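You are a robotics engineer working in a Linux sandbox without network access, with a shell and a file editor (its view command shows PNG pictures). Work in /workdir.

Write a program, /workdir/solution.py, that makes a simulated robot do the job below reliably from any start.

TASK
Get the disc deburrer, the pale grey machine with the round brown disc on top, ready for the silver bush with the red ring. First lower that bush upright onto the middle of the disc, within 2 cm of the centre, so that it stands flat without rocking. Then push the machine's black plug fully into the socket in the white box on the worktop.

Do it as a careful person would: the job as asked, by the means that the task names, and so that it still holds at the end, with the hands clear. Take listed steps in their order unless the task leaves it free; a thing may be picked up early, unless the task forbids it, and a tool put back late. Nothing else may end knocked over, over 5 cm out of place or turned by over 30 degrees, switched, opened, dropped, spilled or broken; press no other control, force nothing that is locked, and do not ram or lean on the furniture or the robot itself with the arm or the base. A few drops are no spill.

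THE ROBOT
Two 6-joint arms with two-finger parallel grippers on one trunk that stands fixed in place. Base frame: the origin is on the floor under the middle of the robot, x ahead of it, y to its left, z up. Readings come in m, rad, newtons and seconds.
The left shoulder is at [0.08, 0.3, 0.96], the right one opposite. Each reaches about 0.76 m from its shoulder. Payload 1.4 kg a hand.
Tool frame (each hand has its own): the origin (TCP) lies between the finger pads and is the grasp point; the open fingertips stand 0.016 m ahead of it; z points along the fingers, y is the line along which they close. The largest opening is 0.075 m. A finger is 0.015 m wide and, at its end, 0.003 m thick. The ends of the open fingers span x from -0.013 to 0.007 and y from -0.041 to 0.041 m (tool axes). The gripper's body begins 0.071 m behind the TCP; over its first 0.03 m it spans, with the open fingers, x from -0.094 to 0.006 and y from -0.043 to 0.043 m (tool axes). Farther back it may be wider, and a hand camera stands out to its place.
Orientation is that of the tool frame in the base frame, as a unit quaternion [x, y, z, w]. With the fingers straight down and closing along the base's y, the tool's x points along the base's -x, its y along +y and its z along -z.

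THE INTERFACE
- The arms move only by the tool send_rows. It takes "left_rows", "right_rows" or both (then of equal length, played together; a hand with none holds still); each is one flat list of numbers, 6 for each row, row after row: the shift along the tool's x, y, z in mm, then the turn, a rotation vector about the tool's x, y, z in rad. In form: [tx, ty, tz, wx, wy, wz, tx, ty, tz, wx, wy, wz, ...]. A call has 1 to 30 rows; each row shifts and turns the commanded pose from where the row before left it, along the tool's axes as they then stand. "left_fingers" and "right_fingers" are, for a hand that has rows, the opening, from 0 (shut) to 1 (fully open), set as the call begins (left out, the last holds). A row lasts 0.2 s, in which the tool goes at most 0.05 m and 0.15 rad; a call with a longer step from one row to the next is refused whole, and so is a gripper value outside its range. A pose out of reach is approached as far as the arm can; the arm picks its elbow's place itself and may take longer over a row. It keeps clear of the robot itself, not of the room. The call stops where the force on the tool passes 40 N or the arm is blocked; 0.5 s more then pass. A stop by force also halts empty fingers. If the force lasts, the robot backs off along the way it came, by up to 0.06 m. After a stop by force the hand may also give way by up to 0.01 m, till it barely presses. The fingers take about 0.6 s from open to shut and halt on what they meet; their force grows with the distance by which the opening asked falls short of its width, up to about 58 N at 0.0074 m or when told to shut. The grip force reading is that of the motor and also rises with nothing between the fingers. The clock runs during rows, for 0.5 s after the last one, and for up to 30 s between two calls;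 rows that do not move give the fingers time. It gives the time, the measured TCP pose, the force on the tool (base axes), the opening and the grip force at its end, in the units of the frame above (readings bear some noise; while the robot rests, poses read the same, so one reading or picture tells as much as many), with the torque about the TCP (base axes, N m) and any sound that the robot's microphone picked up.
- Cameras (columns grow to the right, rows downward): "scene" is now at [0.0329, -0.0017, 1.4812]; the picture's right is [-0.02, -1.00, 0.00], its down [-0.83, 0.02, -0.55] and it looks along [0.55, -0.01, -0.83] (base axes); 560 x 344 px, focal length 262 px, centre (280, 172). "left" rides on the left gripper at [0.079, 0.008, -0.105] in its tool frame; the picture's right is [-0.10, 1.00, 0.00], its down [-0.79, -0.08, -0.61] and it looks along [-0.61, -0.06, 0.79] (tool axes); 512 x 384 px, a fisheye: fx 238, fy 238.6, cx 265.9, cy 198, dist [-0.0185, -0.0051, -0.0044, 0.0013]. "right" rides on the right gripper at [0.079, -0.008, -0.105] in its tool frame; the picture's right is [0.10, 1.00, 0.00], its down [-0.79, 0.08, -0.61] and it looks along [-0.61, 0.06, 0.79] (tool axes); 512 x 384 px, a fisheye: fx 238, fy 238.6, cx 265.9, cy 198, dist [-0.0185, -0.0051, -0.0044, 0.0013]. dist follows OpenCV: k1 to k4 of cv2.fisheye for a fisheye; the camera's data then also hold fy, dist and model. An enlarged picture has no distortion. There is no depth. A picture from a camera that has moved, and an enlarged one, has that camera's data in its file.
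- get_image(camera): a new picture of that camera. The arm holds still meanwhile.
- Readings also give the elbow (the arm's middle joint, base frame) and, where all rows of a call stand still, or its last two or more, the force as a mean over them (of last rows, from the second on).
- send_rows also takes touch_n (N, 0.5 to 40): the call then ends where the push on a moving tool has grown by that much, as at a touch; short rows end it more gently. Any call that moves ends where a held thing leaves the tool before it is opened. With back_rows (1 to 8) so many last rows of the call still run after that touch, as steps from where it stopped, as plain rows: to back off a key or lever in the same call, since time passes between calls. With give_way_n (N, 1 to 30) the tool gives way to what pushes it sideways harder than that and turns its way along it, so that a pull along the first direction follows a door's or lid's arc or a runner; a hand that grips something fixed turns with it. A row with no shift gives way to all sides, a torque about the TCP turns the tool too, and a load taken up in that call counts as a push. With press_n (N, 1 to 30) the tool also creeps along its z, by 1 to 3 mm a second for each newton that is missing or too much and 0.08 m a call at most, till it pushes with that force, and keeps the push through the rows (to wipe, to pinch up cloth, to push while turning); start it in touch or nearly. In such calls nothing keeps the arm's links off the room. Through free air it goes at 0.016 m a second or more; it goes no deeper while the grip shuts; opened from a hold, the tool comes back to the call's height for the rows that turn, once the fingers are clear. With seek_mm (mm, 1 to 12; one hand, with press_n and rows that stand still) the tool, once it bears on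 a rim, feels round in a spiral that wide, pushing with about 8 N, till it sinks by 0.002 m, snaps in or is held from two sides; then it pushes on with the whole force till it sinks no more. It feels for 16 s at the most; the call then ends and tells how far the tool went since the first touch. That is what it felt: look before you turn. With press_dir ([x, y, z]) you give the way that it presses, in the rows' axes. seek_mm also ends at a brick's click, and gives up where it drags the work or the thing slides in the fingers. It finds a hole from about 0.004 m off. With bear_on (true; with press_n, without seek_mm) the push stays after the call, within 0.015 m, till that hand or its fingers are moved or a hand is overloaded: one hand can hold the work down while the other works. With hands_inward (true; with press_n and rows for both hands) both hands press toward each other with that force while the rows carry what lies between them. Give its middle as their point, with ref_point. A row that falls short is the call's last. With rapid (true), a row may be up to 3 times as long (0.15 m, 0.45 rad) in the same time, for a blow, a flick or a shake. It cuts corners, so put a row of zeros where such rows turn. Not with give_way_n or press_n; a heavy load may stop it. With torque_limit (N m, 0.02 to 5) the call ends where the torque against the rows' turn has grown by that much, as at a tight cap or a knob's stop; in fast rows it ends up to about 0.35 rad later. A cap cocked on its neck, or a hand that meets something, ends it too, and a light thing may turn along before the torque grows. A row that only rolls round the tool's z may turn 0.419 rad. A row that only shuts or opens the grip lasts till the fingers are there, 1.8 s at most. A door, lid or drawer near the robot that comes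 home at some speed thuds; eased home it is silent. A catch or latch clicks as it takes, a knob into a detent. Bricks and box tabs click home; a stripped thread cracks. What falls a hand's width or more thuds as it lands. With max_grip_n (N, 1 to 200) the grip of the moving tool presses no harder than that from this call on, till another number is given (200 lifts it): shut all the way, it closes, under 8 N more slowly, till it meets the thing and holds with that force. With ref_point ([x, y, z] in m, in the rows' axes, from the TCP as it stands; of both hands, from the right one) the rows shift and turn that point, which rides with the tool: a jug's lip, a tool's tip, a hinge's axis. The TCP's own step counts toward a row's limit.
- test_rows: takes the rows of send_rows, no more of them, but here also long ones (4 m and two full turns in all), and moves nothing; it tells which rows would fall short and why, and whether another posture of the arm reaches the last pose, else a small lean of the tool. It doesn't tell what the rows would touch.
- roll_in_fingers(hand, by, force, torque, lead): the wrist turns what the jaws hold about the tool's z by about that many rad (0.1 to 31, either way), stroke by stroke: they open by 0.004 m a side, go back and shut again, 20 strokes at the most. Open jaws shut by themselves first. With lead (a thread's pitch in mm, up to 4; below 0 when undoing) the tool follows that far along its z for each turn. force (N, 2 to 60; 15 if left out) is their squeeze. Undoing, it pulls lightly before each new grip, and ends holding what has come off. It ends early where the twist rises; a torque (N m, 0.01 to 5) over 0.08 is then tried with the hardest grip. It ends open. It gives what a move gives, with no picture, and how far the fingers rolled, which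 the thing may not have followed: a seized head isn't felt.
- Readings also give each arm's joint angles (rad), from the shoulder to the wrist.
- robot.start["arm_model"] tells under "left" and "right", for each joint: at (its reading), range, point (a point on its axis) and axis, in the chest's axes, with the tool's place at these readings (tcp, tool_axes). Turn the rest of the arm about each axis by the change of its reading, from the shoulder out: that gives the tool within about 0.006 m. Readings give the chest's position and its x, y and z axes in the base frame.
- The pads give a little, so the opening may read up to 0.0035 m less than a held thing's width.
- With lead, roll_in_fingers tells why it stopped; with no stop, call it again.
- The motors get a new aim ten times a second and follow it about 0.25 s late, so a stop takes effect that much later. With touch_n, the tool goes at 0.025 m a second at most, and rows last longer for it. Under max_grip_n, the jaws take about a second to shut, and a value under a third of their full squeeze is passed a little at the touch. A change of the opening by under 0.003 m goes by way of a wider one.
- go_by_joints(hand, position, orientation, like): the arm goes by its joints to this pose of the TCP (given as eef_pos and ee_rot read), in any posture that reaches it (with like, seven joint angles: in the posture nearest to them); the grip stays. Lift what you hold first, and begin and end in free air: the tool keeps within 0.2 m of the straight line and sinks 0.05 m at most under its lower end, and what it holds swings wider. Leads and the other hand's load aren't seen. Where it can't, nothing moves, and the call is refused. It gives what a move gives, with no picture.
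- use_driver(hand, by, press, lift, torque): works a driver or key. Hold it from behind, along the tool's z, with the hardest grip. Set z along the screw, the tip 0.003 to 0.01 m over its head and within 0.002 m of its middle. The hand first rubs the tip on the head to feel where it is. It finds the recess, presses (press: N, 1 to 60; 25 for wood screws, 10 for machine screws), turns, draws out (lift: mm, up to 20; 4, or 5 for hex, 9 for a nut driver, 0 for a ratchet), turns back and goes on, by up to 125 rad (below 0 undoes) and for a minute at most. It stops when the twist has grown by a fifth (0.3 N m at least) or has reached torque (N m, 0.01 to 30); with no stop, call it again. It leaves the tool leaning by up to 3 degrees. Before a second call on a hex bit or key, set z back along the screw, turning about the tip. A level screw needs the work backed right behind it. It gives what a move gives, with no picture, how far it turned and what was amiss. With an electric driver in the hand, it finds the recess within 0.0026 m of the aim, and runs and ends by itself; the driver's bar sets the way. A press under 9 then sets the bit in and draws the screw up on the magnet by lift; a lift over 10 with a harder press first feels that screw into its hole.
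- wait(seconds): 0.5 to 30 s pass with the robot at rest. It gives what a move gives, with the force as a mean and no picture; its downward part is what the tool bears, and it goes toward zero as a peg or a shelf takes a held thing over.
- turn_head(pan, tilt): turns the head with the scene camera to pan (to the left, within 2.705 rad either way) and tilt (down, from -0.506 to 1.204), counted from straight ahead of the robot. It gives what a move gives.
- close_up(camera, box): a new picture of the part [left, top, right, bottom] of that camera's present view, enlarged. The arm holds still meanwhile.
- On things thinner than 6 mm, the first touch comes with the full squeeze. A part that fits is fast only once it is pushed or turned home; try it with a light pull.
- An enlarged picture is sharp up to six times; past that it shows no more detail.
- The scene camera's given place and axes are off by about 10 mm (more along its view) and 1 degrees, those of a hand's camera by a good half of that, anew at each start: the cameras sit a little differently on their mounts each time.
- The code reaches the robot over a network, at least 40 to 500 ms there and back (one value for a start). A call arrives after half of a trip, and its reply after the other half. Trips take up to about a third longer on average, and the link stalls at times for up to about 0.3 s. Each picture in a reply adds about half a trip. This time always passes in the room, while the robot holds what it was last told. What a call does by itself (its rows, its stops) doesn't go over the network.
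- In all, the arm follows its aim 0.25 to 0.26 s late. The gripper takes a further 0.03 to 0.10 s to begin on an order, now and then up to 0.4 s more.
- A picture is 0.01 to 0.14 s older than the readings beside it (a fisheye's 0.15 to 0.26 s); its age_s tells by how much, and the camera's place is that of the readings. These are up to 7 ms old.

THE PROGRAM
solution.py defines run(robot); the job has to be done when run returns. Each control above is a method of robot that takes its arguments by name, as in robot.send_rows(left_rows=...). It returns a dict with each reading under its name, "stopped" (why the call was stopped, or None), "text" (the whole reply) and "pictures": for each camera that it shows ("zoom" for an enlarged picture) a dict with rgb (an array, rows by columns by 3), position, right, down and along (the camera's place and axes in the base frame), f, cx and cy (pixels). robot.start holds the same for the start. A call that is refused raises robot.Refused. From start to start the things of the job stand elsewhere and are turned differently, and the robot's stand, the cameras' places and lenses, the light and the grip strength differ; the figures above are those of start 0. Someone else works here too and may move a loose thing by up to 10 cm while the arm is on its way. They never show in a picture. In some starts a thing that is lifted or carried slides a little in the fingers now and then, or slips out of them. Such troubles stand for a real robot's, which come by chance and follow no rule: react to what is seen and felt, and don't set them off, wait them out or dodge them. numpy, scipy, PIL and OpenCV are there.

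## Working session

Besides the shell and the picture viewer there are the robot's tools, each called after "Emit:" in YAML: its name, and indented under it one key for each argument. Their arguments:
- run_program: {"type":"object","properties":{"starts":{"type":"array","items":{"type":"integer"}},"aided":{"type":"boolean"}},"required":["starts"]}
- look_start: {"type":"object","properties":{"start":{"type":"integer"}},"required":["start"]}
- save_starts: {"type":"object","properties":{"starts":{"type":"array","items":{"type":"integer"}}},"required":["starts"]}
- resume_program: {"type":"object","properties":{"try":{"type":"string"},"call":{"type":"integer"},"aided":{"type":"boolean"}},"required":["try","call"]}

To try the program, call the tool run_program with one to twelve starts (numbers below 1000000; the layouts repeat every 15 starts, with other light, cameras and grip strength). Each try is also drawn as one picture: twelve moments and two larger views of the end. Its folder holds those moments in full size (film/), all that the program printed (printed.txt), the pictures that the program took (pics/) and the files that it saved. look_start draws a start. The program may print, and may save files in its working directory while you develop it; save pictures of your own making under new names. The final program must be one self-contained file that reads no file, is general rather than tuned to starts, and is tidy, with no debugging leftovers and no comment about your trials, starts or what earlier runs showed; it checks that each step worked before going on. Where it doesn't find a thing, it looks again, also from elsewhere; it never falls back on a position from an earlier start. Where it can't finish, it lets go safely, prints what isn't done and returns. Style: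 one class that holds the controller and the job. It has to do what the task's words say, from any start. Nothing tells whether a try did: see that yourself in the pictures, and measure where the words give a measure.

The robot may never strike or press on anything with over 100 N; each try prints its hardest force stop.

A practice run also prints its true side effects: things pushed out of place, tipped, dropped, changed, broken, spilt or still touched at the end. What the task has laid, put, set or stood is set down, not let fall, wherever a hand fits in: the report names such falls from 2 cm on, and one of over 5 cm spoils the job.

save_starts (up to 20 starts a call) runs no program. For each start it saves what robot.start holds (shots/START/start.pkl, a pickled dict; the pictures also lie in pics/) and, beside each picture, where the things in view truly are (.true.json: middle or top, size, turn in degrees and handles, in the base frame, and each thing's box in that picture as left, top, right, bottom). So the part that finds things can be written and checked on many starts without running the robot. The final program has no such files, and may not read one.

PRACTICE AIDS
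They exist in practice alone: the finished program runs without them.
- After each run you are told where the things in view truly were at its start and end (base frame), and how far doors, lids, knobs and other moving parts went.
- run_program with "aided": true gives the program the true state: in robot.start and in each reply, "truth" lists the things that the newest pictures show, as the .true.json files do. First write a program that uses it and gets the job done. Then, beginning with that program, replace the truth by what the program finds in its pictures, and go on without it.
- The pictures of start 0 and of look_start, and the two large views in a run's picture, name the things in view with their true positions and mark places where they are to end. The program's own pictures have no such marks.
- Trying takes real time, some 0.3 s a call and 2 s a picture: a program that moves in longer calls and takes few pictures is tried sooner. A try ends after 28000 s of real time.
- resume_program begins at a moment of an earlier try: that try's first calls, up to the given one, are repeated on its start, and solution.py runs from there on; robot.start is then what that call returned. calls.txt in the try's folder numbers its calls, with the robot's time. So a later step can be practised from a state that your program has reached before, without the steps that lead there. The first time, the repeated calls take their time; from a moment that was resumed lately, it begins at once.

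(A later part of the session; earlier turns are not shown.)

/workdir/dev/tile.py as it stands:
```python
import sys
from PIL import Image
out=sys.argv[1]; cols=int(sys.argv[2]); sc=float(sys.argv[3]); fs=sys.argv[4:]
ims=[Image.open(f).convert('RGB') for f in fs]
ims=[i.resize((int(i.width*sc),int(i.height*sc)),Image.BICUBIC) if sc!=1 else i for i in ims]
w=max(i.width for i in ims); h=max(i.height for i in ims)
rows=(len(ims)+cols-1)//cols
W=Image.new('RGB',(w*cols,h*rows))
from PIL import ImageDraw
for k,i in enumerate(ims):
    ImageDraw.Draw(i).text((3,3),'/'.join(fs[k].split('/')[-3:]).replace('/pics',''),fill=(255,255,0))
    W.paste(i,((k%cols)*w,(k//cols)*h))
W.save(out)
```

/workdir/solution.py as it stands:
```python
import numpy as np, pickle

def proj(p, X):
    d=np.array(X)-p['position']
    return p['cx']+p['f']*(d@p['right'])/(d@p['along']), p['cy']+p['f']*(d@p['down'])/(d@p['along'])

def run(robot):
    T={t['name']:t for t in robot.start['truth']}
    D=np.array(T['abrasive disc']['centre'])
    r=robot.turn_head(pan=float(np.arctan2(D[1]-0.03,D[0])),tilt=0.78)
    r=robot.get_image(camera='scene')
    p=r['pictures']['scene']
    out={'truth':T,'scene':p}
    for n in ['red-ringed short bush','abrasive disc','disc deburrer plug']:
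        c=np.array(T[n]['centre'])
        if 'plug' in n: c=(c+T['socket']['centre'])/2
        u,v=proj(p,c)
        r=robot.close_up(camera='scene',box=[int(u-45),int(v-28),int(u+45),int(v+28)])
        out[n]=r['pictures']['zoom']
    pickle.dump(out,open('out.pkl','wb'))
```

View /workdir/dev/t.png

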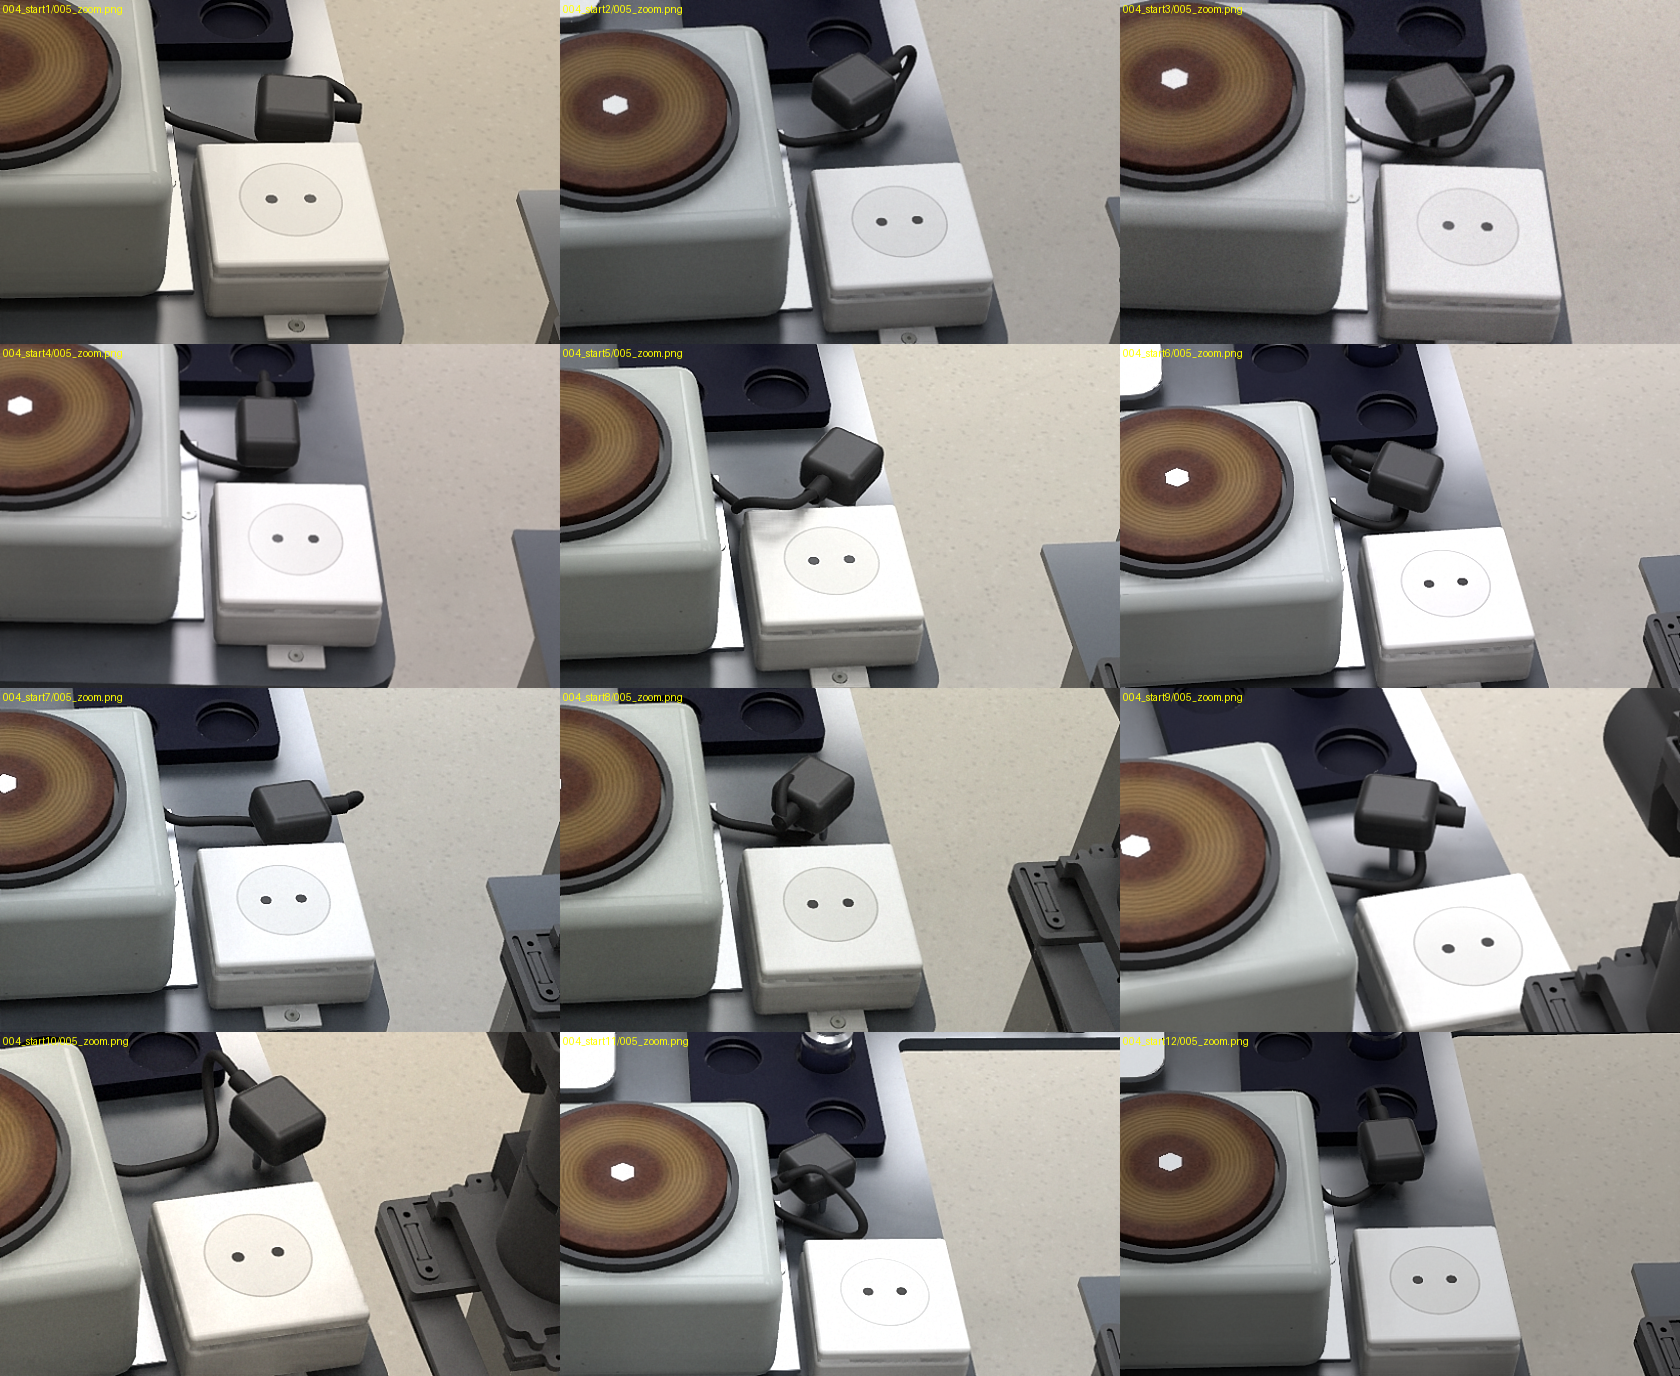

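```bash
cd /workdir; cat > dev/kin.py <<'EOF'
import numpy as np, pickle
from scipy.spatial.transform import Rotation as Rot
def rot(axis,a):
    return Rot.from_rotvec(np.array(axis,float)*a).as_matrix()
def toolR(az,lean,roll=0):
    return rot([0,0,1],az)@rot([0,1,0],-lean)@np.diag([-1.,1,-1])@rot([0,0,1],roll)
def rodr(k,a):
    K=np.array([[0,-k[2],k[1]],[k[2],0,-k[0]],[-k[1],k[0],0]])
    return np.eye(3)+np.sin(a)*K+(1-np.cos(a))*K@K
class Arm:
    def __init__(s,m,chest):
        s.idx=[i for i in range(7) if np.linalg.norm(m['axis'][i])>0.5]
        s.at=np.array(m['at'])[s.idx]; s.rng=np.array(m['range'])[s.idx]
        s.pt=np.array(m['point'])[s.idx]+chest; s.ax=np.array(m['axis'])[s.idx]
        s.ax/=np.linalg.norm(s.ax,axis=1)[:,None]
        s.tcp=np.array(m['tcp'])+chest; s.R0=np.array(m['tool_axes']).T
        u,_,v=np.linalg.svd(s.R0); s.R0=u@v
    def fk(s,q):
        R=np.eye(3); t=np.zeros(3); P=[];A=[]
        for i in range(6):
            P.append(R@s.pt[i]+t); A.append(R@s.ax[i])
            Ri=rodr(s.ax[i],q[i]-s.at[i])
            t=t+R@(s.pt[i]-Ri@s.pt[i]); R=R@Ri
        return R@s.tcp+t,R@s.R0,np.array(P),np.array(A)
    def ik(s,p,R,q=None,it=60):
        q=s.at.copy() if q is None else q.copy()
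        lo=s.rng[:,0].copy(); hi=s.rng[:,1]; lo[2]=0.26
        for k in range(it):
            p0,R0,P,A=s.fk(q)
            e=np.r_[p-p0,0.2*Rot.from_matrix(R@R0.T).as_rotvec()]
            if np.linalg.norm(e)<1e-4: break
            J=np.vstack([np.cross(A,p0-P).T,0.2*A.T])
            d=np.linalg.solve(J.T@J+2e-5*np.eye(6),J.T@e)
            d*=min(1,0.4/np.abs(d).max())
            q=np.clip(q+d,lo,hi)
        return q,np.linalg.norm(e)
def arms(i=0):
    d=pickle.load(open(f'/workdir/shots/{i}/start.pkl','rb'))
    return {h:Arm(d['arm_model'][h],np.array(d['chest position'])) for h in ['left','right']}
EOF
cat > dev/reach.py <<'EOF'
import sys; sys.path.insert(0,'dev')
from kin import *
import json
A=arms()
def minlean(a,p,az):
    for l in range(0,91,5):
        q,e=a.ik(np.array(p),toolR(np.radians(az),np.radians(l)),it=30)
        if e<5e-4 and q[2]>0.45: return l
    return -1
azs=[-60,-45,-30,-15,0,15,30,45,60,75,90]
print('az',azs)
for i in range(15):
    T={t['name']:t for t in json.load(open(f'shots/{i}/pics/000_scene.true.json'))['things']}
    p=T['disc deburrer plug']; s=T['socket']
    y=(p['yaw']+90+90)%180-90
    print(i,'want az %4d'%y,'plug',[minlean(A['right'],p['centre'][:2]+[0.905],a) for a in azs],'sock',[minlean(A['right'],s['centre'][:2]+[0.945],a) for a in [-15,0,15,45,75,90]])
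EOF
time python3 dev/reach.py
```

```text
az [-60, -45, -30, -15, 0, 15, 30, 45, 60, 75, 90]
0 want az   89 plug [-1, 65, 50, 40, 35, 35, 35, 40, 45, 55, -1] sock [25, 25, 20, 25, 30, 50]
1 want az   81 plug [-1, 70, 55, 50, 45, 45, 45, 50, 60, 80, -1] sock [35, 35, 30, 35, 50, -1]
2 want az  -55 plug [-1, 70, 55, 45, 45, 40, 45, 45, 55, 70, -1] sock [25, 25, 20, 25, 30, 50]
3 want az  -65 plug [-1, 80, 60, 50, 45, 45, 45, 45, 50, 65, 90] sock [30, 25, 25, 25, 35, 50]
4 want az   -1 plug [-1, 80, 55, 45, 45, 40, 40, 45, 50, 65, 90] sock [30, 25, 25, 25, 35, 50]
5 want az  -39 plug [-1, 75, 55, 50, 45, 45, 45, 50, 60, 80, -1] sock [35, 35, 30, 35, 50, -1]
6 want az   64 plug [-1, 65, 50, 45, 40, 40, 40, 45, 50, 65, -1] sock [25, 25, 20, 25, 30, 50]
7 want az  -78 plug [-1, 50, 40, 35, 35, 35, 35, 35, 40, 55, -1] sock [25, 25, 20, 25, 30, 50]
8 want az  -43 plug [-1, 40, 30, 25, 25, 25, 25, 25, 30, 40, -1] sock [10, 10, 10, 10, 10, 15]
9 want az   63 plug [75, 50, 40, 40, 35, 35, 40, 45, 55, 85, -1] sock [20, 20, 20, 20, 25, -1]
10 want az   24 plug [40, 30, 25, 25, 25, 25, 25, 25, 30, 45, -1] sock [10, 10, 10, 10, 10, 5]
11 want az  -58 plug [-1, 75, 55, 50, 45, 45, 45, 45, 55, 70, -1] sock [25, 25, 20, 25, 30, 50]
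12 want az    6 plug [-1, 75, 55, 50, 45, 45, 45, 50, 55, 75, -1] sock [25, 25, 20, 25, 30, 50]
13 want az  -87 plug [-1, 75, 60, 55, 50, 50, 50, 60, 70, -1, -1] sock [30, 30, 30, 35, 55, -1]
14 want az   13 plug [65, 35, 30, 25, 25, 25, 25, 25, 30, 40, -1] sock [10, 10, 10, 10, 10, 15]
real	0m12.384s
user	0m12.442s
sys	0m0.036s
```

```bash
cd /workdir; cat > dev/base.py <<'EOF'
import numpy as np, pickle
from scipy.spatial.transform import Rotation as Rot
np.set_printoptions(precision=4,suppress=True,linewidth=160)
def rot(axis,a):
    return Rot.from_rotvec(np.array(axis,float)*a).as_matrix()
def toolR(az,lean,roll=0):
    return rot([0,0,1],np.radians(az))@rot([0,1,0],-np.radians(lean))@np.diag([-1.,1,-1])@rot([0,0,1],np.radians(roll))
def proj(p, X):
    d=np.array(X)-p['position']
    return p['cx']+p['f']*(d@p['right'])/(d@p['along']), p['cy']+p['f']*(d@p['down'])/(d@p['along'])
class B:
    def __init__(s,robot):
        s.robot=robot; s.r=robot.start; s.log=[]; s.scene=robot.start['pictures'].get('scene')
        s.T={t['name']:t for t in robot.start.get('truth',[])}
    def pose(s,h):
        return np.array(s.r[h+'_eef_pos']),Rot.from_quat(s.r[h+'_ee_rot']).as_matrix()
    def send(s,**k):
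        s.r=s.robot.send_rows(**k)
        if s.r['stopped']: print('STOP',s.r['stopped'])
        for x in s.r:
            if 'reach' in x or 'sound' in x or 'hear' in x: print(x,s.r[x])
        return s.r
    def rows(s,p0,R0,p1,R1,v=0.03,w=0.1):
        rv=Rot.from_matrix(R0.T@R1).as_rotvec()
        n=max(1,int(np.ceil(max(np.linalg.norm(p1-p0)/v,np.linalg.norm(rv)/w))))
        out=[];R=R0
        for i in range(n):
            out+=list(R.T@(p1-p0)/n*1000)+list(rv/n); R=R@Rot.from_rotvec(rv/n).as_matrix()
        return [float(x) for x in out]
    def go(s,h,p,R,v=0.03,w=0.1,**k):
        p=np.array(p,float)
        rows=s.rows(*s.pose(h),p,R,v,w)
        for i in range(0,len(rows),180):
            s.send(**{h+'_rows':rows[i:i+180]},**k)
        s.show(h,p,R)
    def show(s,h,p=None,R=None):
        p1,R1=s.pose(h)
        e='' if p is None else f'err {np.round((p1-p)*1000,1)} {np.round(np.degrees(Rot.from_matrix(R1@R.T).as_rotvec()),1)}'
        print(h,'t',s.r['time_s'],p1,e,'F',s.r[h+'_ft_force'],'w',s.r[h+'_gripper_width'],s.r[h+'_gripper_force'],'q',s.r[h+'_joint angles'])
    def keep(s,r,c,tag):
        s.r=r; p=dict(r['pictures'][c]); p['tag']=tag; p['r']={k:v for k,v in r.items() if k not in('pictures','text')}; s.log.append(p); return p
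    def img(s,c,tag=''):
        p=s.keep(s.robot.get_image(camera=c),c,tag or c)
        if c=='scene': s.scene=p
        return p
    def zoom(s,c,box,tag=''):
        return s.keep(s.robot.close_up(camera=c,box=[int(b) for b in box]),'zoom',tag or c+'zoom')
    def zs(s,X,w=45,tag=''):
        u,v=proj(s.scene,X); return s.zoom('scene',[u-w,v-w*0.614,u+w,v+w*0.614],tag)
    def head(s,X):
        s.r=s.robot.turn_head(pan=float(np.arctan2(X[1],X[0])),tilt=0.78); s.img('scene')
    def save(s):
        pickle.dump(s.log,open('log.pkl','wb'))
EOF
cat > dev/mk.sh <<'EOF'
#!/bin/bash
cat /workdir/dev/base.py - > /workdir/solution.py
EOF
chmod +x dev/mk.sh
dev/mk.sh <<'EOF'
def run(robot):
    b=B(robot); T=b.T
    D=np.array(T['abrasive disc']['centre']); S=np.array(T['socket']['centre']); P=np.array(T['disc deburrer plug']['centre']); U=np.array(T['red-ringed short bush']['centre'])
    b.head(D)
    h='right'
    b.go(h,[0.42,-0.3,0.98],toolR(0,15))
    b.go(h,[0.46,-0.15,1.05],toolR(90,80))
    b.zs(b.pose(h)[0]+[0,-0.08,0.0],70)
    b.go(h,[0.46,-0.15,1.05],toolR(0,45))
    for i in range(3):
        b.send(right_rows=[0]*6); b.show(h)
    for i in range(4):
        b.send(right_rows=[0,1,0,0,0,0]); b.show(h)
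    for i in range(4):
        b.send(right_rows=[0,-1,0,0,0,0]); b.show(h)
    b.go(h,[S[0],S[1],1.0],toolR(0,45))
    b.go(h,[S[0],S[1],1.0],toolR(0,45))
    b.img(h); b.img('scene'); b.zs(b.pose(h)[0]+[-0.03,0,0],70)
    b.go(h,[S[0],S[1],0.96],toolR(0,35))
    b.img(h); b.zs(b.pose(h)[0]+[-0.03,0,0],70)
    b.zoom(h,[166,30,366,230])
    b.go(h,[S[0]+0.04,S[1],0.96],toolR(0,45))
    b.img(h);b.zoom(h,[166,30,366,230])
    h='left'
    b.go(h,[0.40,0.3,0.98],toolR(0,15))
    b.go(h,[0.40,0.05,1.0],toolR(-55,55))
    b.img(h); b.zs(b.pose(h)[0]+[-0.03,0.05,0],70)
    b.save()
EOF
```

```text
(no output)
```

Emit:
run_program:
  starts: [4]
  aided: true

```text
start 4: the program crashed; ended at 2 s after 2 calls; force stops 0; side effects: none; picture: runs/005_start4/film.png
truly, at the start (base frame, m): red-ringed short bush middle [0.515, 0.197, 0.899], turned 65.0 degrees; abrasive disc middle [0.597, 0.05, 0.961], turned to 0.0 degrees (shut 0.0, open 360.0); disc deburrer plug middle [0.646, -0.088, 0.891], turned 89.0 degrees; socket middle [0.557, -0.097, 0.898], turned 90.0 degrees; reject bin middle [0.64, 0.31, 0.915], turned 90.0 degrees; suction head middle [0.595, -0.48, 0.89], turned 90.0 degrees; vent button middle [0.595, -0.48, 0.922], slid to -0.0 (shut 0.0, open 0.003); disc deburrer cord middle [0.66, -0.081, 0.886]; black nest plate middle [0.499, -0.687, 0.8], turned 90.0 degrees
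truly, at the end (base frame, m): red-ringed short bush middle [0.515, 0.197, 0.899], turned 65.0 degrees; abrasive disc middle [0.597, 0.05, 0.961], turned to 0.0 degrees (shut 0.0, open 360.0); disc deburrer plug middle [0.646, -0.088, 0.891], turned 89.0 degrees; socket middle [0.557, -0.097, 0.898], turned 90.0 degrees; reject bin middle [0.64, 0.31, 0.915], turned 90.0 degrees; suction head middle [0.595, -0.48, 0.89], turned 90.0 degrees; vent button middle [0.595, -0.48, 0.922], slid to -0.0 (shut 0.0, open 0.003); disc deburrer cord middle [0.66, -0.081, 0.886]; black nest plate middle [0.499, -0.687, 0.8], turned 90.0 degrees
truly, parts that move: abrasive disc turns from 0 (shut) to 360 (open) degrees: 0 at the start, 0 to 0 on the way, 0 at the end; vent button slides from 0 (shut) to 3 (open) mm: -0 at the start, -0 to -0 on the way, -0 at the end
Traceback (most recent call last):
  File "solution.py", line 59, in run
    b.go(h,[0.42,-0.3,0.98],toolR(0,15))
    ~~~~^^^^^^^^^^^^^^^^^^^^^^^^^^^^^^^^
  File "solution.py", line 32, in go
    rows=s.rows(*s.pose(h),p,R,v,w)
                 ~~~~~~^^^
  File "solution.py", line 16, in pose
    return np.array(s.r[h+'_eef_pos']),Rot.from_quat(s.r[h+'_ee_rot']).as_matrix()
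                    ~~~^^^^^^^^^^^^^^
KeyError: 'right_eef_pos'
```

```bash
cd /workdir; for f in dev/base.py solution.py; do sed -i "s/s.r=r; p=dict(r\['pictures'\]\[c\]); p\['tag'\]=tag; p\['r'\]={k:v for k,v in r.items()/s.r={**s.r,**r}; p=dict(r['pictures'][c]); p['tag']=tag; p['r']={k:v for k,v in s.r.items()/" $f; done; grep -n "def keep" -A1 solution.py
```

```text
40:    def keep(s,r,c,tag):
41-        s.r={**s.r,**r}; p=dict(r['pictures'][c]); p['tag']=tag; p['r']={k:v for k,v in s.r.items() if k not in('pictures','text')}; s.log.append(p); return p
```

Emit:
run_program:
  starts: [4]
  aided: true

```text
start 4: the program ran to its end; ended at 37 s after 33 calls; force stops 0; side effects: none; picture: runs/006_start4/film.png
truly, at the start (base frame, m): red-ringed short bush middle [0.515, 0.197, 0.899], turned 65.0 degrees; abrasive disc middle [0.597, 0.05, 0.961], turned to 0.0 degrees (shut 0.0, open 360.0); disc deburrer plug middle [0.646, -0.088, 0.891], turned 89.0 degrees; socket middle [0.557, -0.097, 0.898], turned 90.0 degrees; reject bin middle [0.64, 0.31, 0.915], turned 90.0 degrees; suction head middle [0.595, -0.48, 0.89], turned 90.0 degrees; vent button middle [0.595, -0.48, 0.922], slid to -0.0 (shut 0.0, open 0.003); disc deburrer cord middle [0.66, -0.081, 0.886]; black nest plate middle [0.499, -0.687, 0.8], turned 90.0 degrees
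truly, at the end (base frame, m): red-ringed short bush middle [0.515, 0.197, 0.899], turned 65.0 degrees; abrasive disc middle [0.597, 0.05, 0.961], turned to 0.0 degrees (shut 0.0, open 360.0); disc deburrer plug middle [0.646, -0.088, 0.891], turned 89.0 degrees; socket middle [0.557, -0.097, 0.898], turned 90.0 degrees; disc deburrer cord middle [0.66, -0.081, 0.886]; machined bush middle [0.8, -0.092, 0.902], turned 90.0 degrees; finished part carrier middle [0.8, -0.06, 0.876], turned 90.0 degrees; machined bush middle [0.868, -0.092, 0.902], turned 90.0 degrees; machined bush middle [0.868, -0.027, 0.902], turned 90.0 degrees; brass chip middle [0.683, 0.21, 0.871], turned 153.0 degrees; square cover plate middle [0.876, -0.26, 0.871], turned 86.0 degrees; reject bin middle [0.64, 0.31, 0.915], turned 90.0 degrees; parts scale middle [0.87, 0.14, 0.879], turned 90.0 degrees; suction head middle [0.595, -0.48, 0.89], turned 90.0 degrees; square cover plate middle [0.878, -0.365, 0.871], turned 91.0 degrees
truly, parts that move: abrasive disc turns from 0 (shut) to 360 (open) degrees: 0 at the start, 0 to 0 on the way, 0 at the end; vent button slides from 0 (shut) to 3 (open) mm: -0 at the start, -0 to -0 on the way, -0 at the end
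 -1.7] w 0.075 0.0 q [-0.019, 0.501, 0.0, 1.255, 1.415, 0.19, -1.621]
right t 12.2 [ 0.4604 -0.1491  1.0504] err [0.4 0.9 0.4] [0.8 0.1 0.5] F [-4.8, -4.5, -4.4] w 0.075 0.0 q [0.44, 0.103, 0.0, 1.583, 0.716, 1.862, 0.325]
right t 13.2 [ 0.4604 -0.1491  1.0505]  F [-3.4, -2.0, -3.0] w 0.075 0.0 q [0.44, 0.103, 0.0, 1.583, 0.716, 1.862, 0.325]
right t 14.2 [ 0.4604 -0.149   1.0505]  F [-3.0, -3.3, -2.8] w 0.075 0.0 q [0.44, 0.103, 0.0, 1.583, 0.716, 1.862, 0.325]
right t 15.2 [ 0.4605 -0.149   1.0506]  F [-3.2, -2.6, -2.4] w 0.075 0.1 q [0.44, 0.103, 0.0, 1.583, 0.716, 1.862, 0.325]
right t 16.1 [ 0.4608 -0.1479  1.0502]  F [-2.6, -1.8, -2.9] w 0.075 0.0 q [0.443, 0.105, 0.0, 1.581, 0.716, 1.862, 0.326]
right t 17.1 [ 0.4609 -0.1467  1.0497]  F [-3.3, -2.8, -2.9] w 0.075 0.0 q [0.445, 0.108, 0.0, 1.58, 0.716, 1.864, 0.328]
right t 18.1 [ 0.4609 -0.1455  1.0506]  F [-3.1, -2.6, -2.3] w 0.075 0.1 q [0.449, 0.11, 0.0, 1.574, 0.719, 1.866, 0.33]
right t 19.1 [ 0.4609 -0.1455  1.0507]  F [-3.3, -2.2, -2.7] w 0.075 0.1 q [0.449, 0.11, 0.0, 1.574, 0.719, 1.866, 0.33]
right t 20.0 [ 0.4609 -0.1454  1.0507]  F [-3.7, -2.2, -2.8] w 0.075 0.1 q [0.449, 0.11, 0.0, 1.574, 0.719, 1.866, 0.33]
right t 21.0 [ 0.461  -0.1457  1.0508]  F [-3.1, -2.4, -0.7] w 0.075 0.1 q [0.449, 0.11, 0.0, 1.574, 0.719, 1.866, 0.33]
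right t 21.9 [ 0.4612 -0.1465  1.0507]  F [-1.9, -1.0, -2.0] w 0.075 0.1 q [0.447, 0.11, 0.0, 1.574, 0.719, 1.866, 0.33]
right t 22.9 [ 0.4618 -0.1476  1.051 ]  F [-1.0, 0.3, 0.1] w 0.075 0.2 q [0.443, 0.11, 0.0, 1.574, 0.719, 1.866, 0.328]
right t 24.5 [ 0.5551 -0.1003  1.0012] err [-1.9 -3.3  1.2] [0.2 0.1 0.2] F [-8.4, -4.6, -2.4] w 0.075 0.0 q [0.454, 0.529, 0.0, 1.213, 0.668, 1.88, 0.332]
right t 25.4 [ 0.5569 -0.0951  1.0006] err [-0.1  1.9  0.6] [-0.  -0.2  0.1] F [-5.4, -3.1, -1.8] w 0.075 0.0 q [0.463, 0.546, 0.0, 1.19, 0.67, 1.894, 0.337]
right t 27.8 [ 0.5576 -0.0972  0.9607] err [ 0.6 -0.2  0.7] [-0.5 -0.  -0.2] F [-8.6, -4.0, -3.8] w 0.075 0.1 q [0.436, 0.712, 0.0, 0.998, 0.866, 1.824, 0.363]
right t 30.1 [ 0.5962 -0.0933  0.9602] err [-0.8  3.7  0.2] [ 0.9  0.4 -0.3] F [-5.2, -2.8, 0.1] w 0.075 0.0 q [0.426, 0.714, 0.0, 1.077, 0.614, 1.859, 0.326]
left t 32.5 [0.3999 0.2991 0.975 ] err [-0.1 -0.9 -5. ] [ 0.   0.9 -0.3] F [6.0, -0.2, 1.6] w 0.075 0.1 q [0.003, 0.197, 0.0, 1.613, 1.084, 1.571, -0.003]
left t 35.6 [0.4026 0.0535 1.0093] err [2.6 3.5 9.3] [-0.  -1.   0.8] F [0.3, -0.4, 2.1] w 0.075 0.0 q [0.517, -0.044, 0.0, 2.016, 0.243, 1.227, -0.264]
```

```bash
cd /workdir; R=runs/006_start4/pics; ls $R/*.png | tr '\n' ' '; python3 dev/tile.py dev/t.png 3 1 $(ls $R/*.png | tail -10 | grep -v scene)
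```

```text
runs/006_start4/pics/000_left.png runs/006_start4/pics/000_right.png runs/006_start4/pics/000_scene.png runs/006_start4/pics/002_scene.png runs/006_start4/pics/006_zoom.png runs/006_start4/pics/024_right.png runs/006_start4/pics/025_scene.png runs/006_start4/pics/026_zoom.png runs/006_start4/pics/028_right.png runs/006_start4/pics/029_zoom.png runs/006_start4/pics/030_zoom.png runs/006_start4/pics/032_right.png runs/006_start4/pics/033_zoom.png runs/006_start4/pics/037_left.png runs/006_start4/pics/038_zoom.png 
```

View /workdir/dev/t.png

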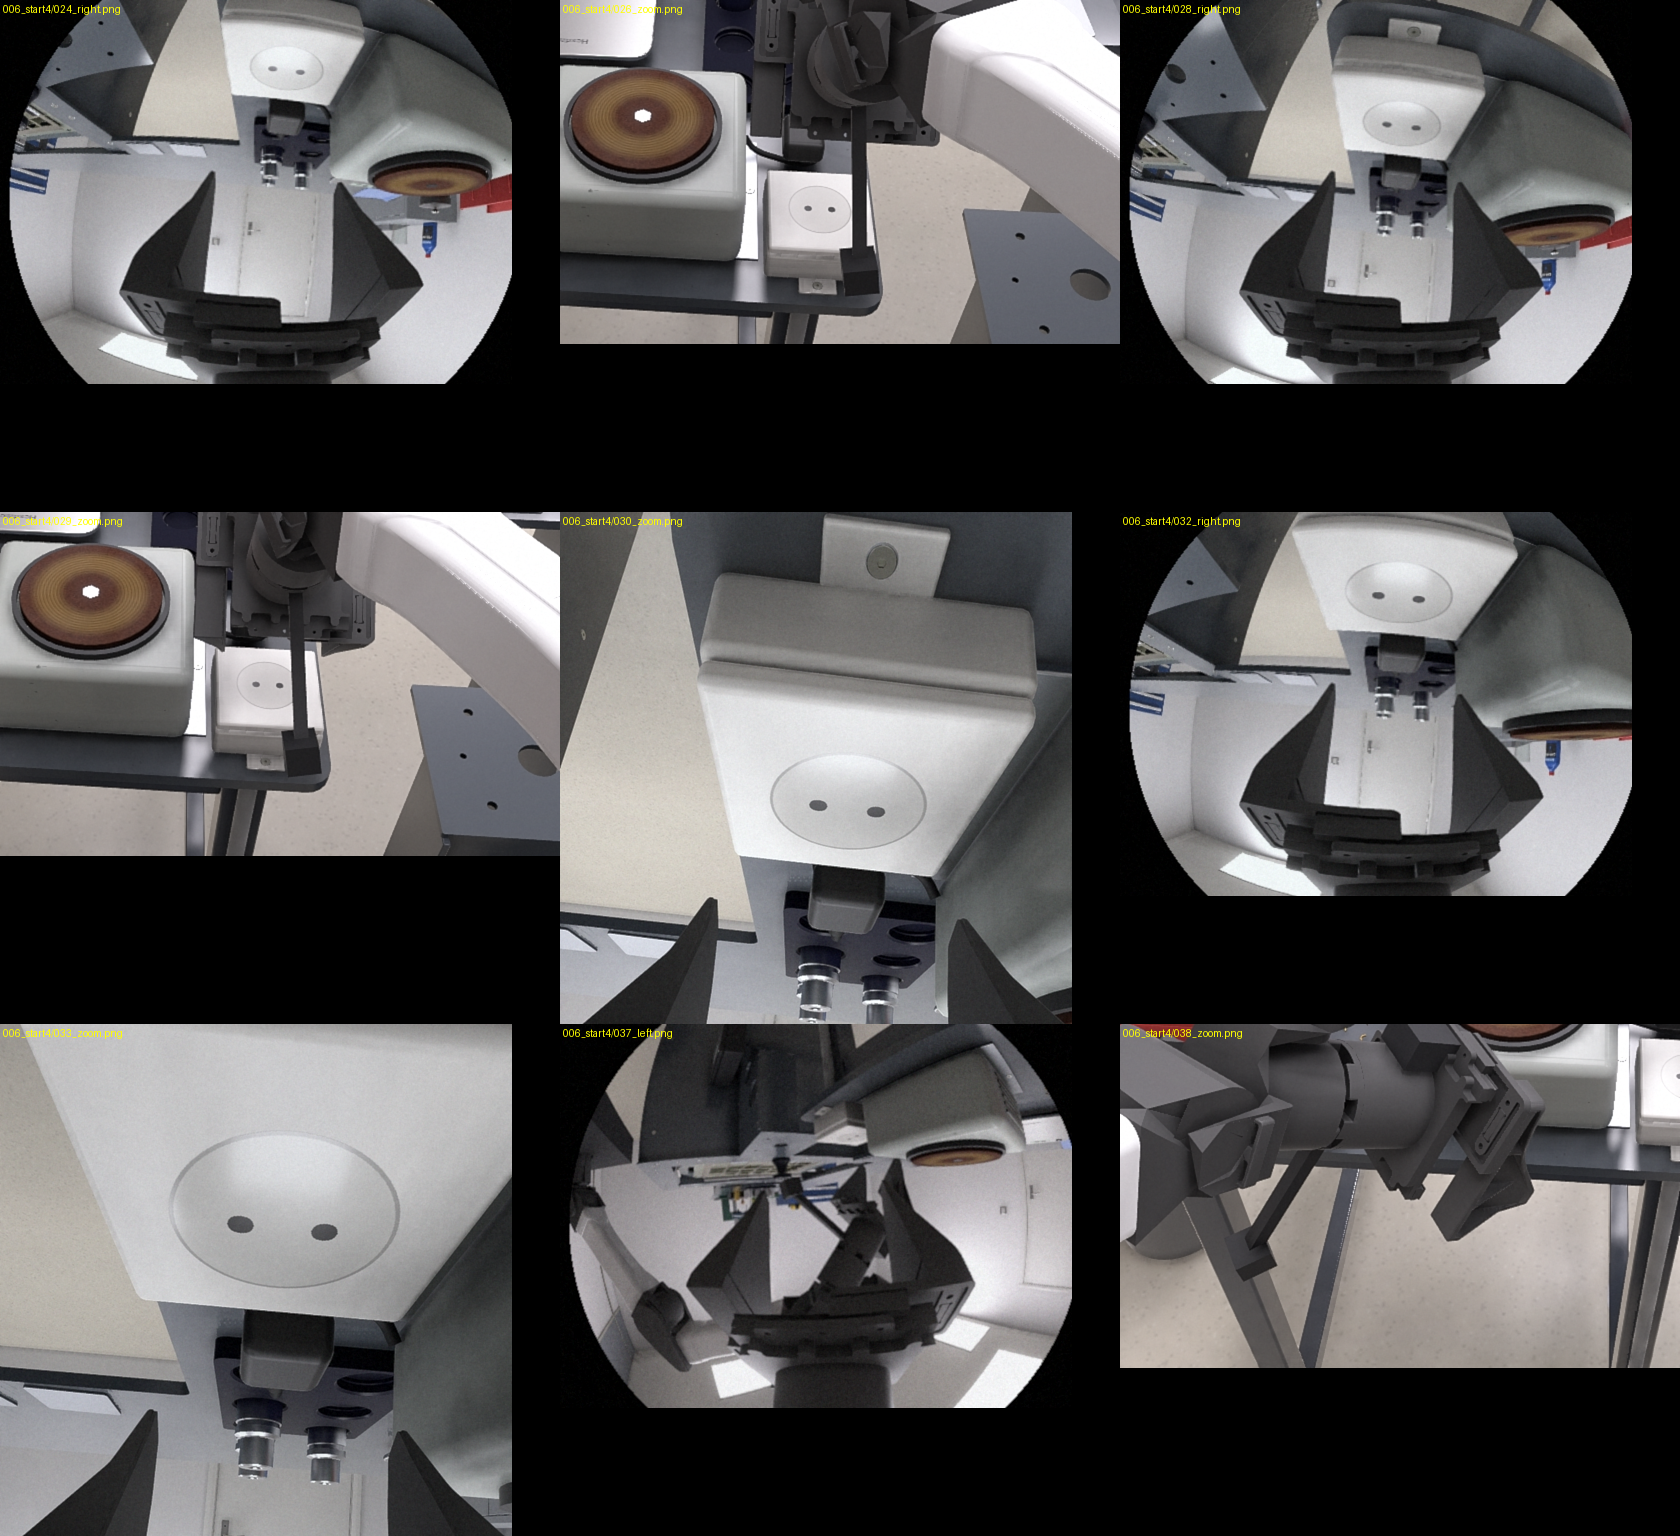

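```bash
cd /workdir; dev/mk.sh <<'EOF'
def run(robot):
    b=B(robot); T=b.T
    b.r=robot.turn_head(pan=-0.2,tilt=0.7); b.img('scene')
    h='right'
    b.go(h,[0.42,-0.3,0.98],toolR(0,15))
    C=np.array(b.scene['position'])
    def view(p,R,tag,f=None):
        b.go(h,p,R)
        if f is not None: b.send(right_rows=[0]*18,right_fingers=f)
        p,R=b.pose(h)
        b.zs(p+R@[-0.01,0,-0.07],95,tag)
    p=np.array([0.5,-0.05,1.15])
    b.go(h,[0.48,-0.15,1.1],toolR(30,60))
    view(p,toolR(80,85,0),'a')
    view(p,toolR(80,85,50),'b')
    view(p,toolR(80,85,-40),'c')
    view(p,toolR(80,85,-40),'d',0.5)
    view(p,toolR(80,85,50),'e',0.5)
    view(p,toolR(80,85,50),'f',0.0)
    b.save()
EOF
```

```text
(no output)
```

Emit:
run_program:
  starts: [4]
  aided: true

```text
start 4: the program ran to its end; ended at 28 s after 19 calls; force stops 0; side effects: none; picture: runs/007_start4/film.png
truly, at the start (base frame, m): red-ringed short bush middle [0.515, 0.197, 0.899], turned 65.0 degrees; abrasive disc middle [0.597, 0.05, 0.961], turned to 0.0 degrees (shut 0.0, open 360.0); disc deburrer plug middle [0.646, -0.088, 0.891], turned 89.0 degrees; socket middle [0.557, -0.097, 0.898], turned 90.0 degrees; reject bin middle [0.64, 0.31, 0.915], turned 90.0 degrees; suction head middle [0.595, -0.48, 0.89], turned 90.0 degrees; vent button middle [0.595, -0.48, 0.922], slid to -0.0 (shut 0.0, open 0.003); disc deburrer cord middle [0.66, -0.081, 0.886]; black nest plate middle [0.499, -0.687, 0.8], turned 90.0 degrees
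truly, at the end (base frame, m): red-ringed short bush middle [0.515, 0.197, 0.899], turned 65.0 degrees; abrasive disc middle [0.597, 0.05, 0.961], turned to 0.0 degrees (shut 0.0, open 360.0); disc deburrer plug middle [0.646, -0.088, 0.891], turned 89.0 degrees; socket middle [0.557, -0.097, 0.898], turned 90.0 degrees; reject bin middle [0.64, 0.31, 0.915], turned 90.0 degrees; disc deburrer cord middle [0.66, -0.081, 0.886]; machined bush middle [0.8, -0.092, 0.902], turned 90.0 degrees; finished part carrier middle [0.8, -0.06, 0.876], turned 90.0 degrees; machined bush middle [0.868, -0.027, 0.902], turned 90.0 degrees; machined bush middle [0.868, -0.092, 0.902], turned 90.0 degrees
truly, parts that move: abrasive disc turns from 0 (shut) to 360 (open) degrees: 0 at the start, 0 to 0 on the way, 0 at the end; vent button slides from 0 (shut) to 3 (open) mm: -0 at the start, -0 to -0 on the way, -0 at the end
right t 3.3 [ 0.4196 -0.3002  0.9743] err [-0.4 -0.2 -5.7] [0.3 0.7 0.2] F [-2.1, 0.3, -2.0] w 0.075 0.0 q [-0.002, 0.272, 0.0, 1.525, 1.096, 1.566, -0.005]
right t 6.0 [ 0.4811 -0.1511  1.1025] err [ 1.1 -1.1  2.5] [-0.2  0.3 -1.1] F [6.8, 0.3, 4.1] w 0.075 0.0 q [0.279, -0.019, 0.0, 1.677, 0.452, 1.377, -0.117]
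right t 8.8 [ 0.4942 -0.0491  1.1523] err [-5.8  0.9  2.3] [-0.5 -0.6  0.4] F [-8.3, -2.3, -3.6] w 0.075 0.0 q [0.222, 0.281, 0.0, 1.468, 0.063, 0.4, -0.234]
right t 11.8 [ 0.4995 -0.0482  1.1513] err [-0.5  1.8  1.3] [ 0.3 -0.7  0.5] F [-8.4, -0.1, -3.7] w 0.075 0.1 q [0.188, 0.426, 0.0, 1.346, 0.028, 0.365, 0.648]
right t 16.1 [ 0.5045 -0.052   1.1468] err [ 4.5 -2.  -3.2] [-0.2  1.3  0.2] F [-0.4, -0.5, -0.8] w 0.075 0.0 q [0.232, 0.216, 0.0, 1.611, -0.019, 0.412, -0.894]
right t 17.5 [ 0.4997 -0.049   1.1495] err [-0.3  1.  -0.5] [-0.  -0.  -0.1] F [5.3, 1.2, 1.4] w 0.075 0.0 q [0.246, 0.192, 0.0, 1.642, -0.051, 0.431, -0.894]
right t 23.6 [ 0.495  -0.0496  1.154 ] err [-5.   0.4  4. ] [ 0.  -0.7 -0.2] F [-5.6, -0.8, -2.2] w 0.038 0.2 q [0.188, 0.4, 0.0, 1.372, 0.031, 0.377, 0.646]
right t 26.3 [ 0.5006 -0.0501  1.1506] err [ 0.6 -0.1  0.6] [ 0.2 -0.4  0.1] F [-7.2, -0.5, -2.4] w 0.038 0.1 q [0.185, 0.426, 0.0, 1.347, 0.033, 0.368, 0.648]
```

```bash
cd /workdir; cat > dev/ov.py <<'EOF'
import sys; sys.path.insert(0,'/workdir/dev')
from base import *
import cv2
from PIL import Image
def tile(ims,cols,out):
    w=max(i.shape[1] for i in ims); h=max(i.shape[0] for i in ims)
    W=np.zeros((h*((len(ims)+cols-1)//cols),w*cols,3),np.uint8)
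    for k,i in enumerate(ims): W[(k//cols)*h:(k//cols)*h+i.shape[0],(k%cols)*w:(k%cols)*w+i.shape[1]]=i
    Image.fromarray(W).save(out)
def gam(im,g=0.6): return (255*(im/255.)**g).astype(np.uint8)
EOF
python3 - <<'EOF'
import sys; sys.path.insert(0,'dev')
from ov import *
L=pickle.load(open('runs/007_start4/log.pkl','rb'))
ims=[]
for p in L[1:]:
    s=1.5
    im=cv2.resize(gam(p['rgb']),None,fx=s,fy=s,interpolation=cv2.INTER_CUBIC)
    t=np.array(p['r']['right_eef_pos']);R=Rot.from_quat(p['r']['right_ee_rot']).as_matrix()
    def P(x): return tuple(int(round(s*a)) for a in proj(p,t+R@x))
    for k,c in enumerate([(255,0,0),(0,255,0),(0,0,255)]): cv2.line(im,P([0,0,0]),P(np.eye(3)[k]*0.03),c,1)
    cv2.circle(im,P([0.079,-0.008,-0.105]),3,(255,255,0))
    for z in(-0.071,-0.101):
        c=[[-0.094,-0.043,z],[0.006,-0.043,z],[0.006,0.043,z],[-0.094,0.043,z]]
        for i in range(4): cv2.line(im,P(c[i]),P(c[i-1]),(255,0,255),1)
    w=p['r']['right_gripper_width']/2
    for y in(-w,w): cv2.circle(im,P([-0.003,y,0.016]),3,(0,255,255))
    ims.append(im)
tile(ims,2,'dev/t.png')
EOF
```

```text
(no output)
```

View /workdir/dev/t.png

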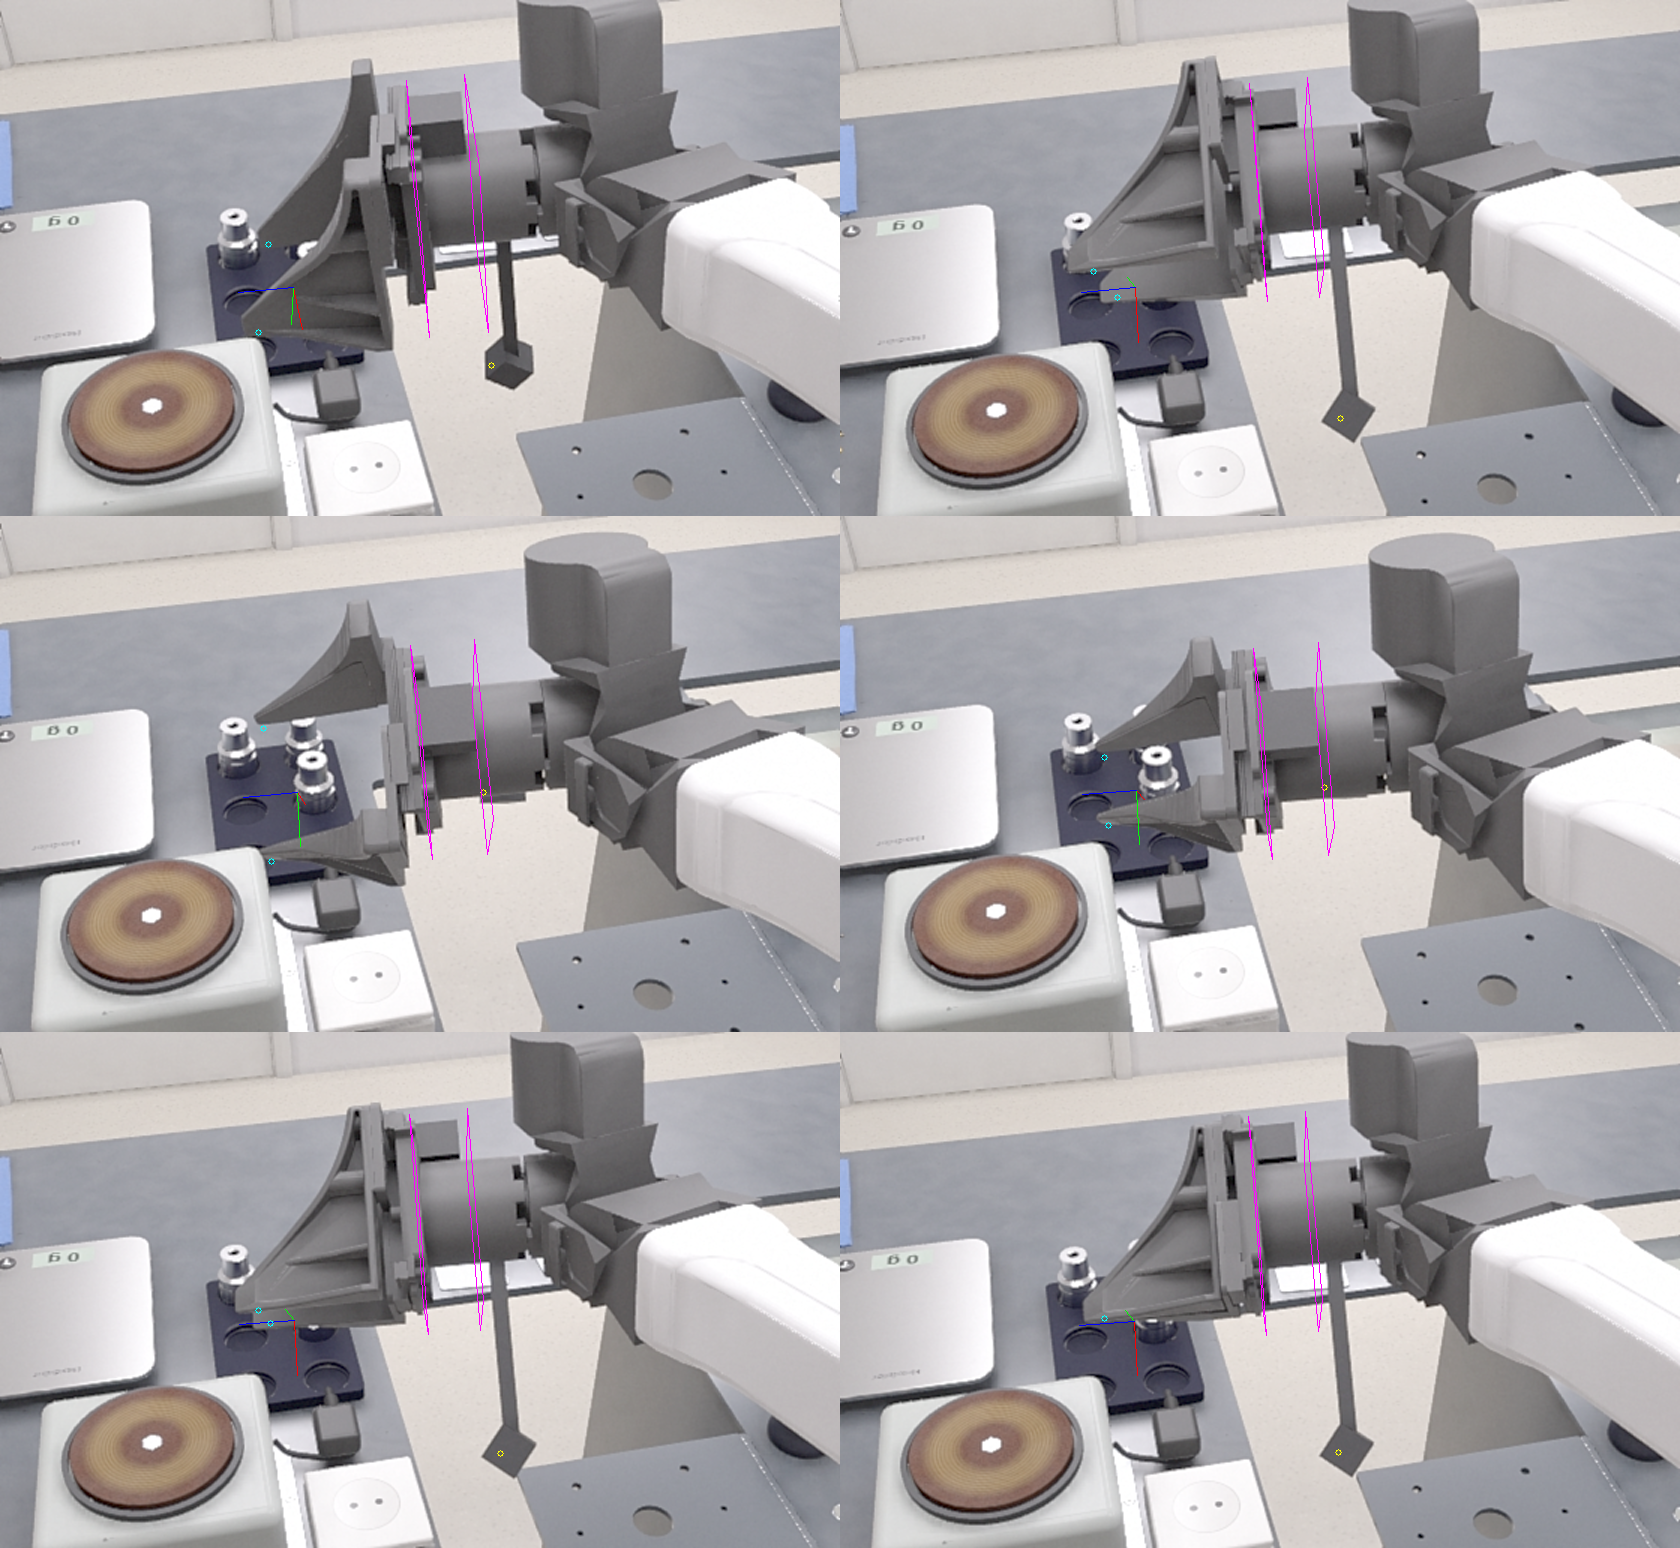

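```bash
cd /workdir; cat >> dev/base.py <<'EOF'
    def true(s,n='disc deburrer plug'):
        for t in s.r.get('truth',[]):
            if t['name']==n:
                print('   TRUE',n,t['centre'],t.get('yaw'),t.get('tilt')); return t
    def fine(s,h,p,R,**k):
        s.go(h,p,R,**k)
        if np.linalg.norm(s.pose(h)[0]-p)>0.002:
            s.send(**{h+'_rows':s.rows(*s.pose(h),np.array(p),R)+[0]*6}); s.show(h,np.array(p),R)
    def grip(s,h,f,n=4,**k):
        s.send(**{h+'_rows':[0]*6*n,h+'_fingers':f},**k); s.show(h)
EOF
dev/mk.sh <<'EOF'
def run(robot):
    b=B(robot); T=b.T
    D=np.array(T['abrasive disc']['centre']); S=np.array(T['socket']['centre']); P=np.array(T['disc deburrer plug']['centre'])
    b.head(S)
    h='right'
    def look(tag):
        b.zoom(h,[166,70,366,270],tag); b.true()
    R=toolR(0,42)
    b.go(h,[0.42,-0.3,0.98],toolR(0,15))
    b.go(h,[0.5,S[1]-0.02,1.02],R,right_fingers=0.8)
    b.go(h,[P[0]-0.04,P[1],0.97],R)
    b.fine(h,[P[0]-0.015,P[1],0.935],R); look('pre')
    b.fine(h,[P[0]-0.004,P[1],0.908],R,v=0.01); look('at')
    b.grip(h,0); look('grip')
    g=b.pose(h)[0]
    b.go(h,g+[0,0,0.01],R,v=0.01); look('lift')
    b.go(h,g+[0,0,0.0],R,v=0.005); 
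    b.grip(h,0.8); look('rel')
    b.r=robot.wait(seconds=5); look('rel5')
    b.grip(h,0); look('grip')
    b.go(h,g+[0,0,0.05],R,v=0.01); look('lift')
    b.fine(h,[S[0]-0.004,S[1],0.955],R,v=0.01); look('over'); b.zs(S,45)
    b.save()
EOF
```

```text
(no output)
```

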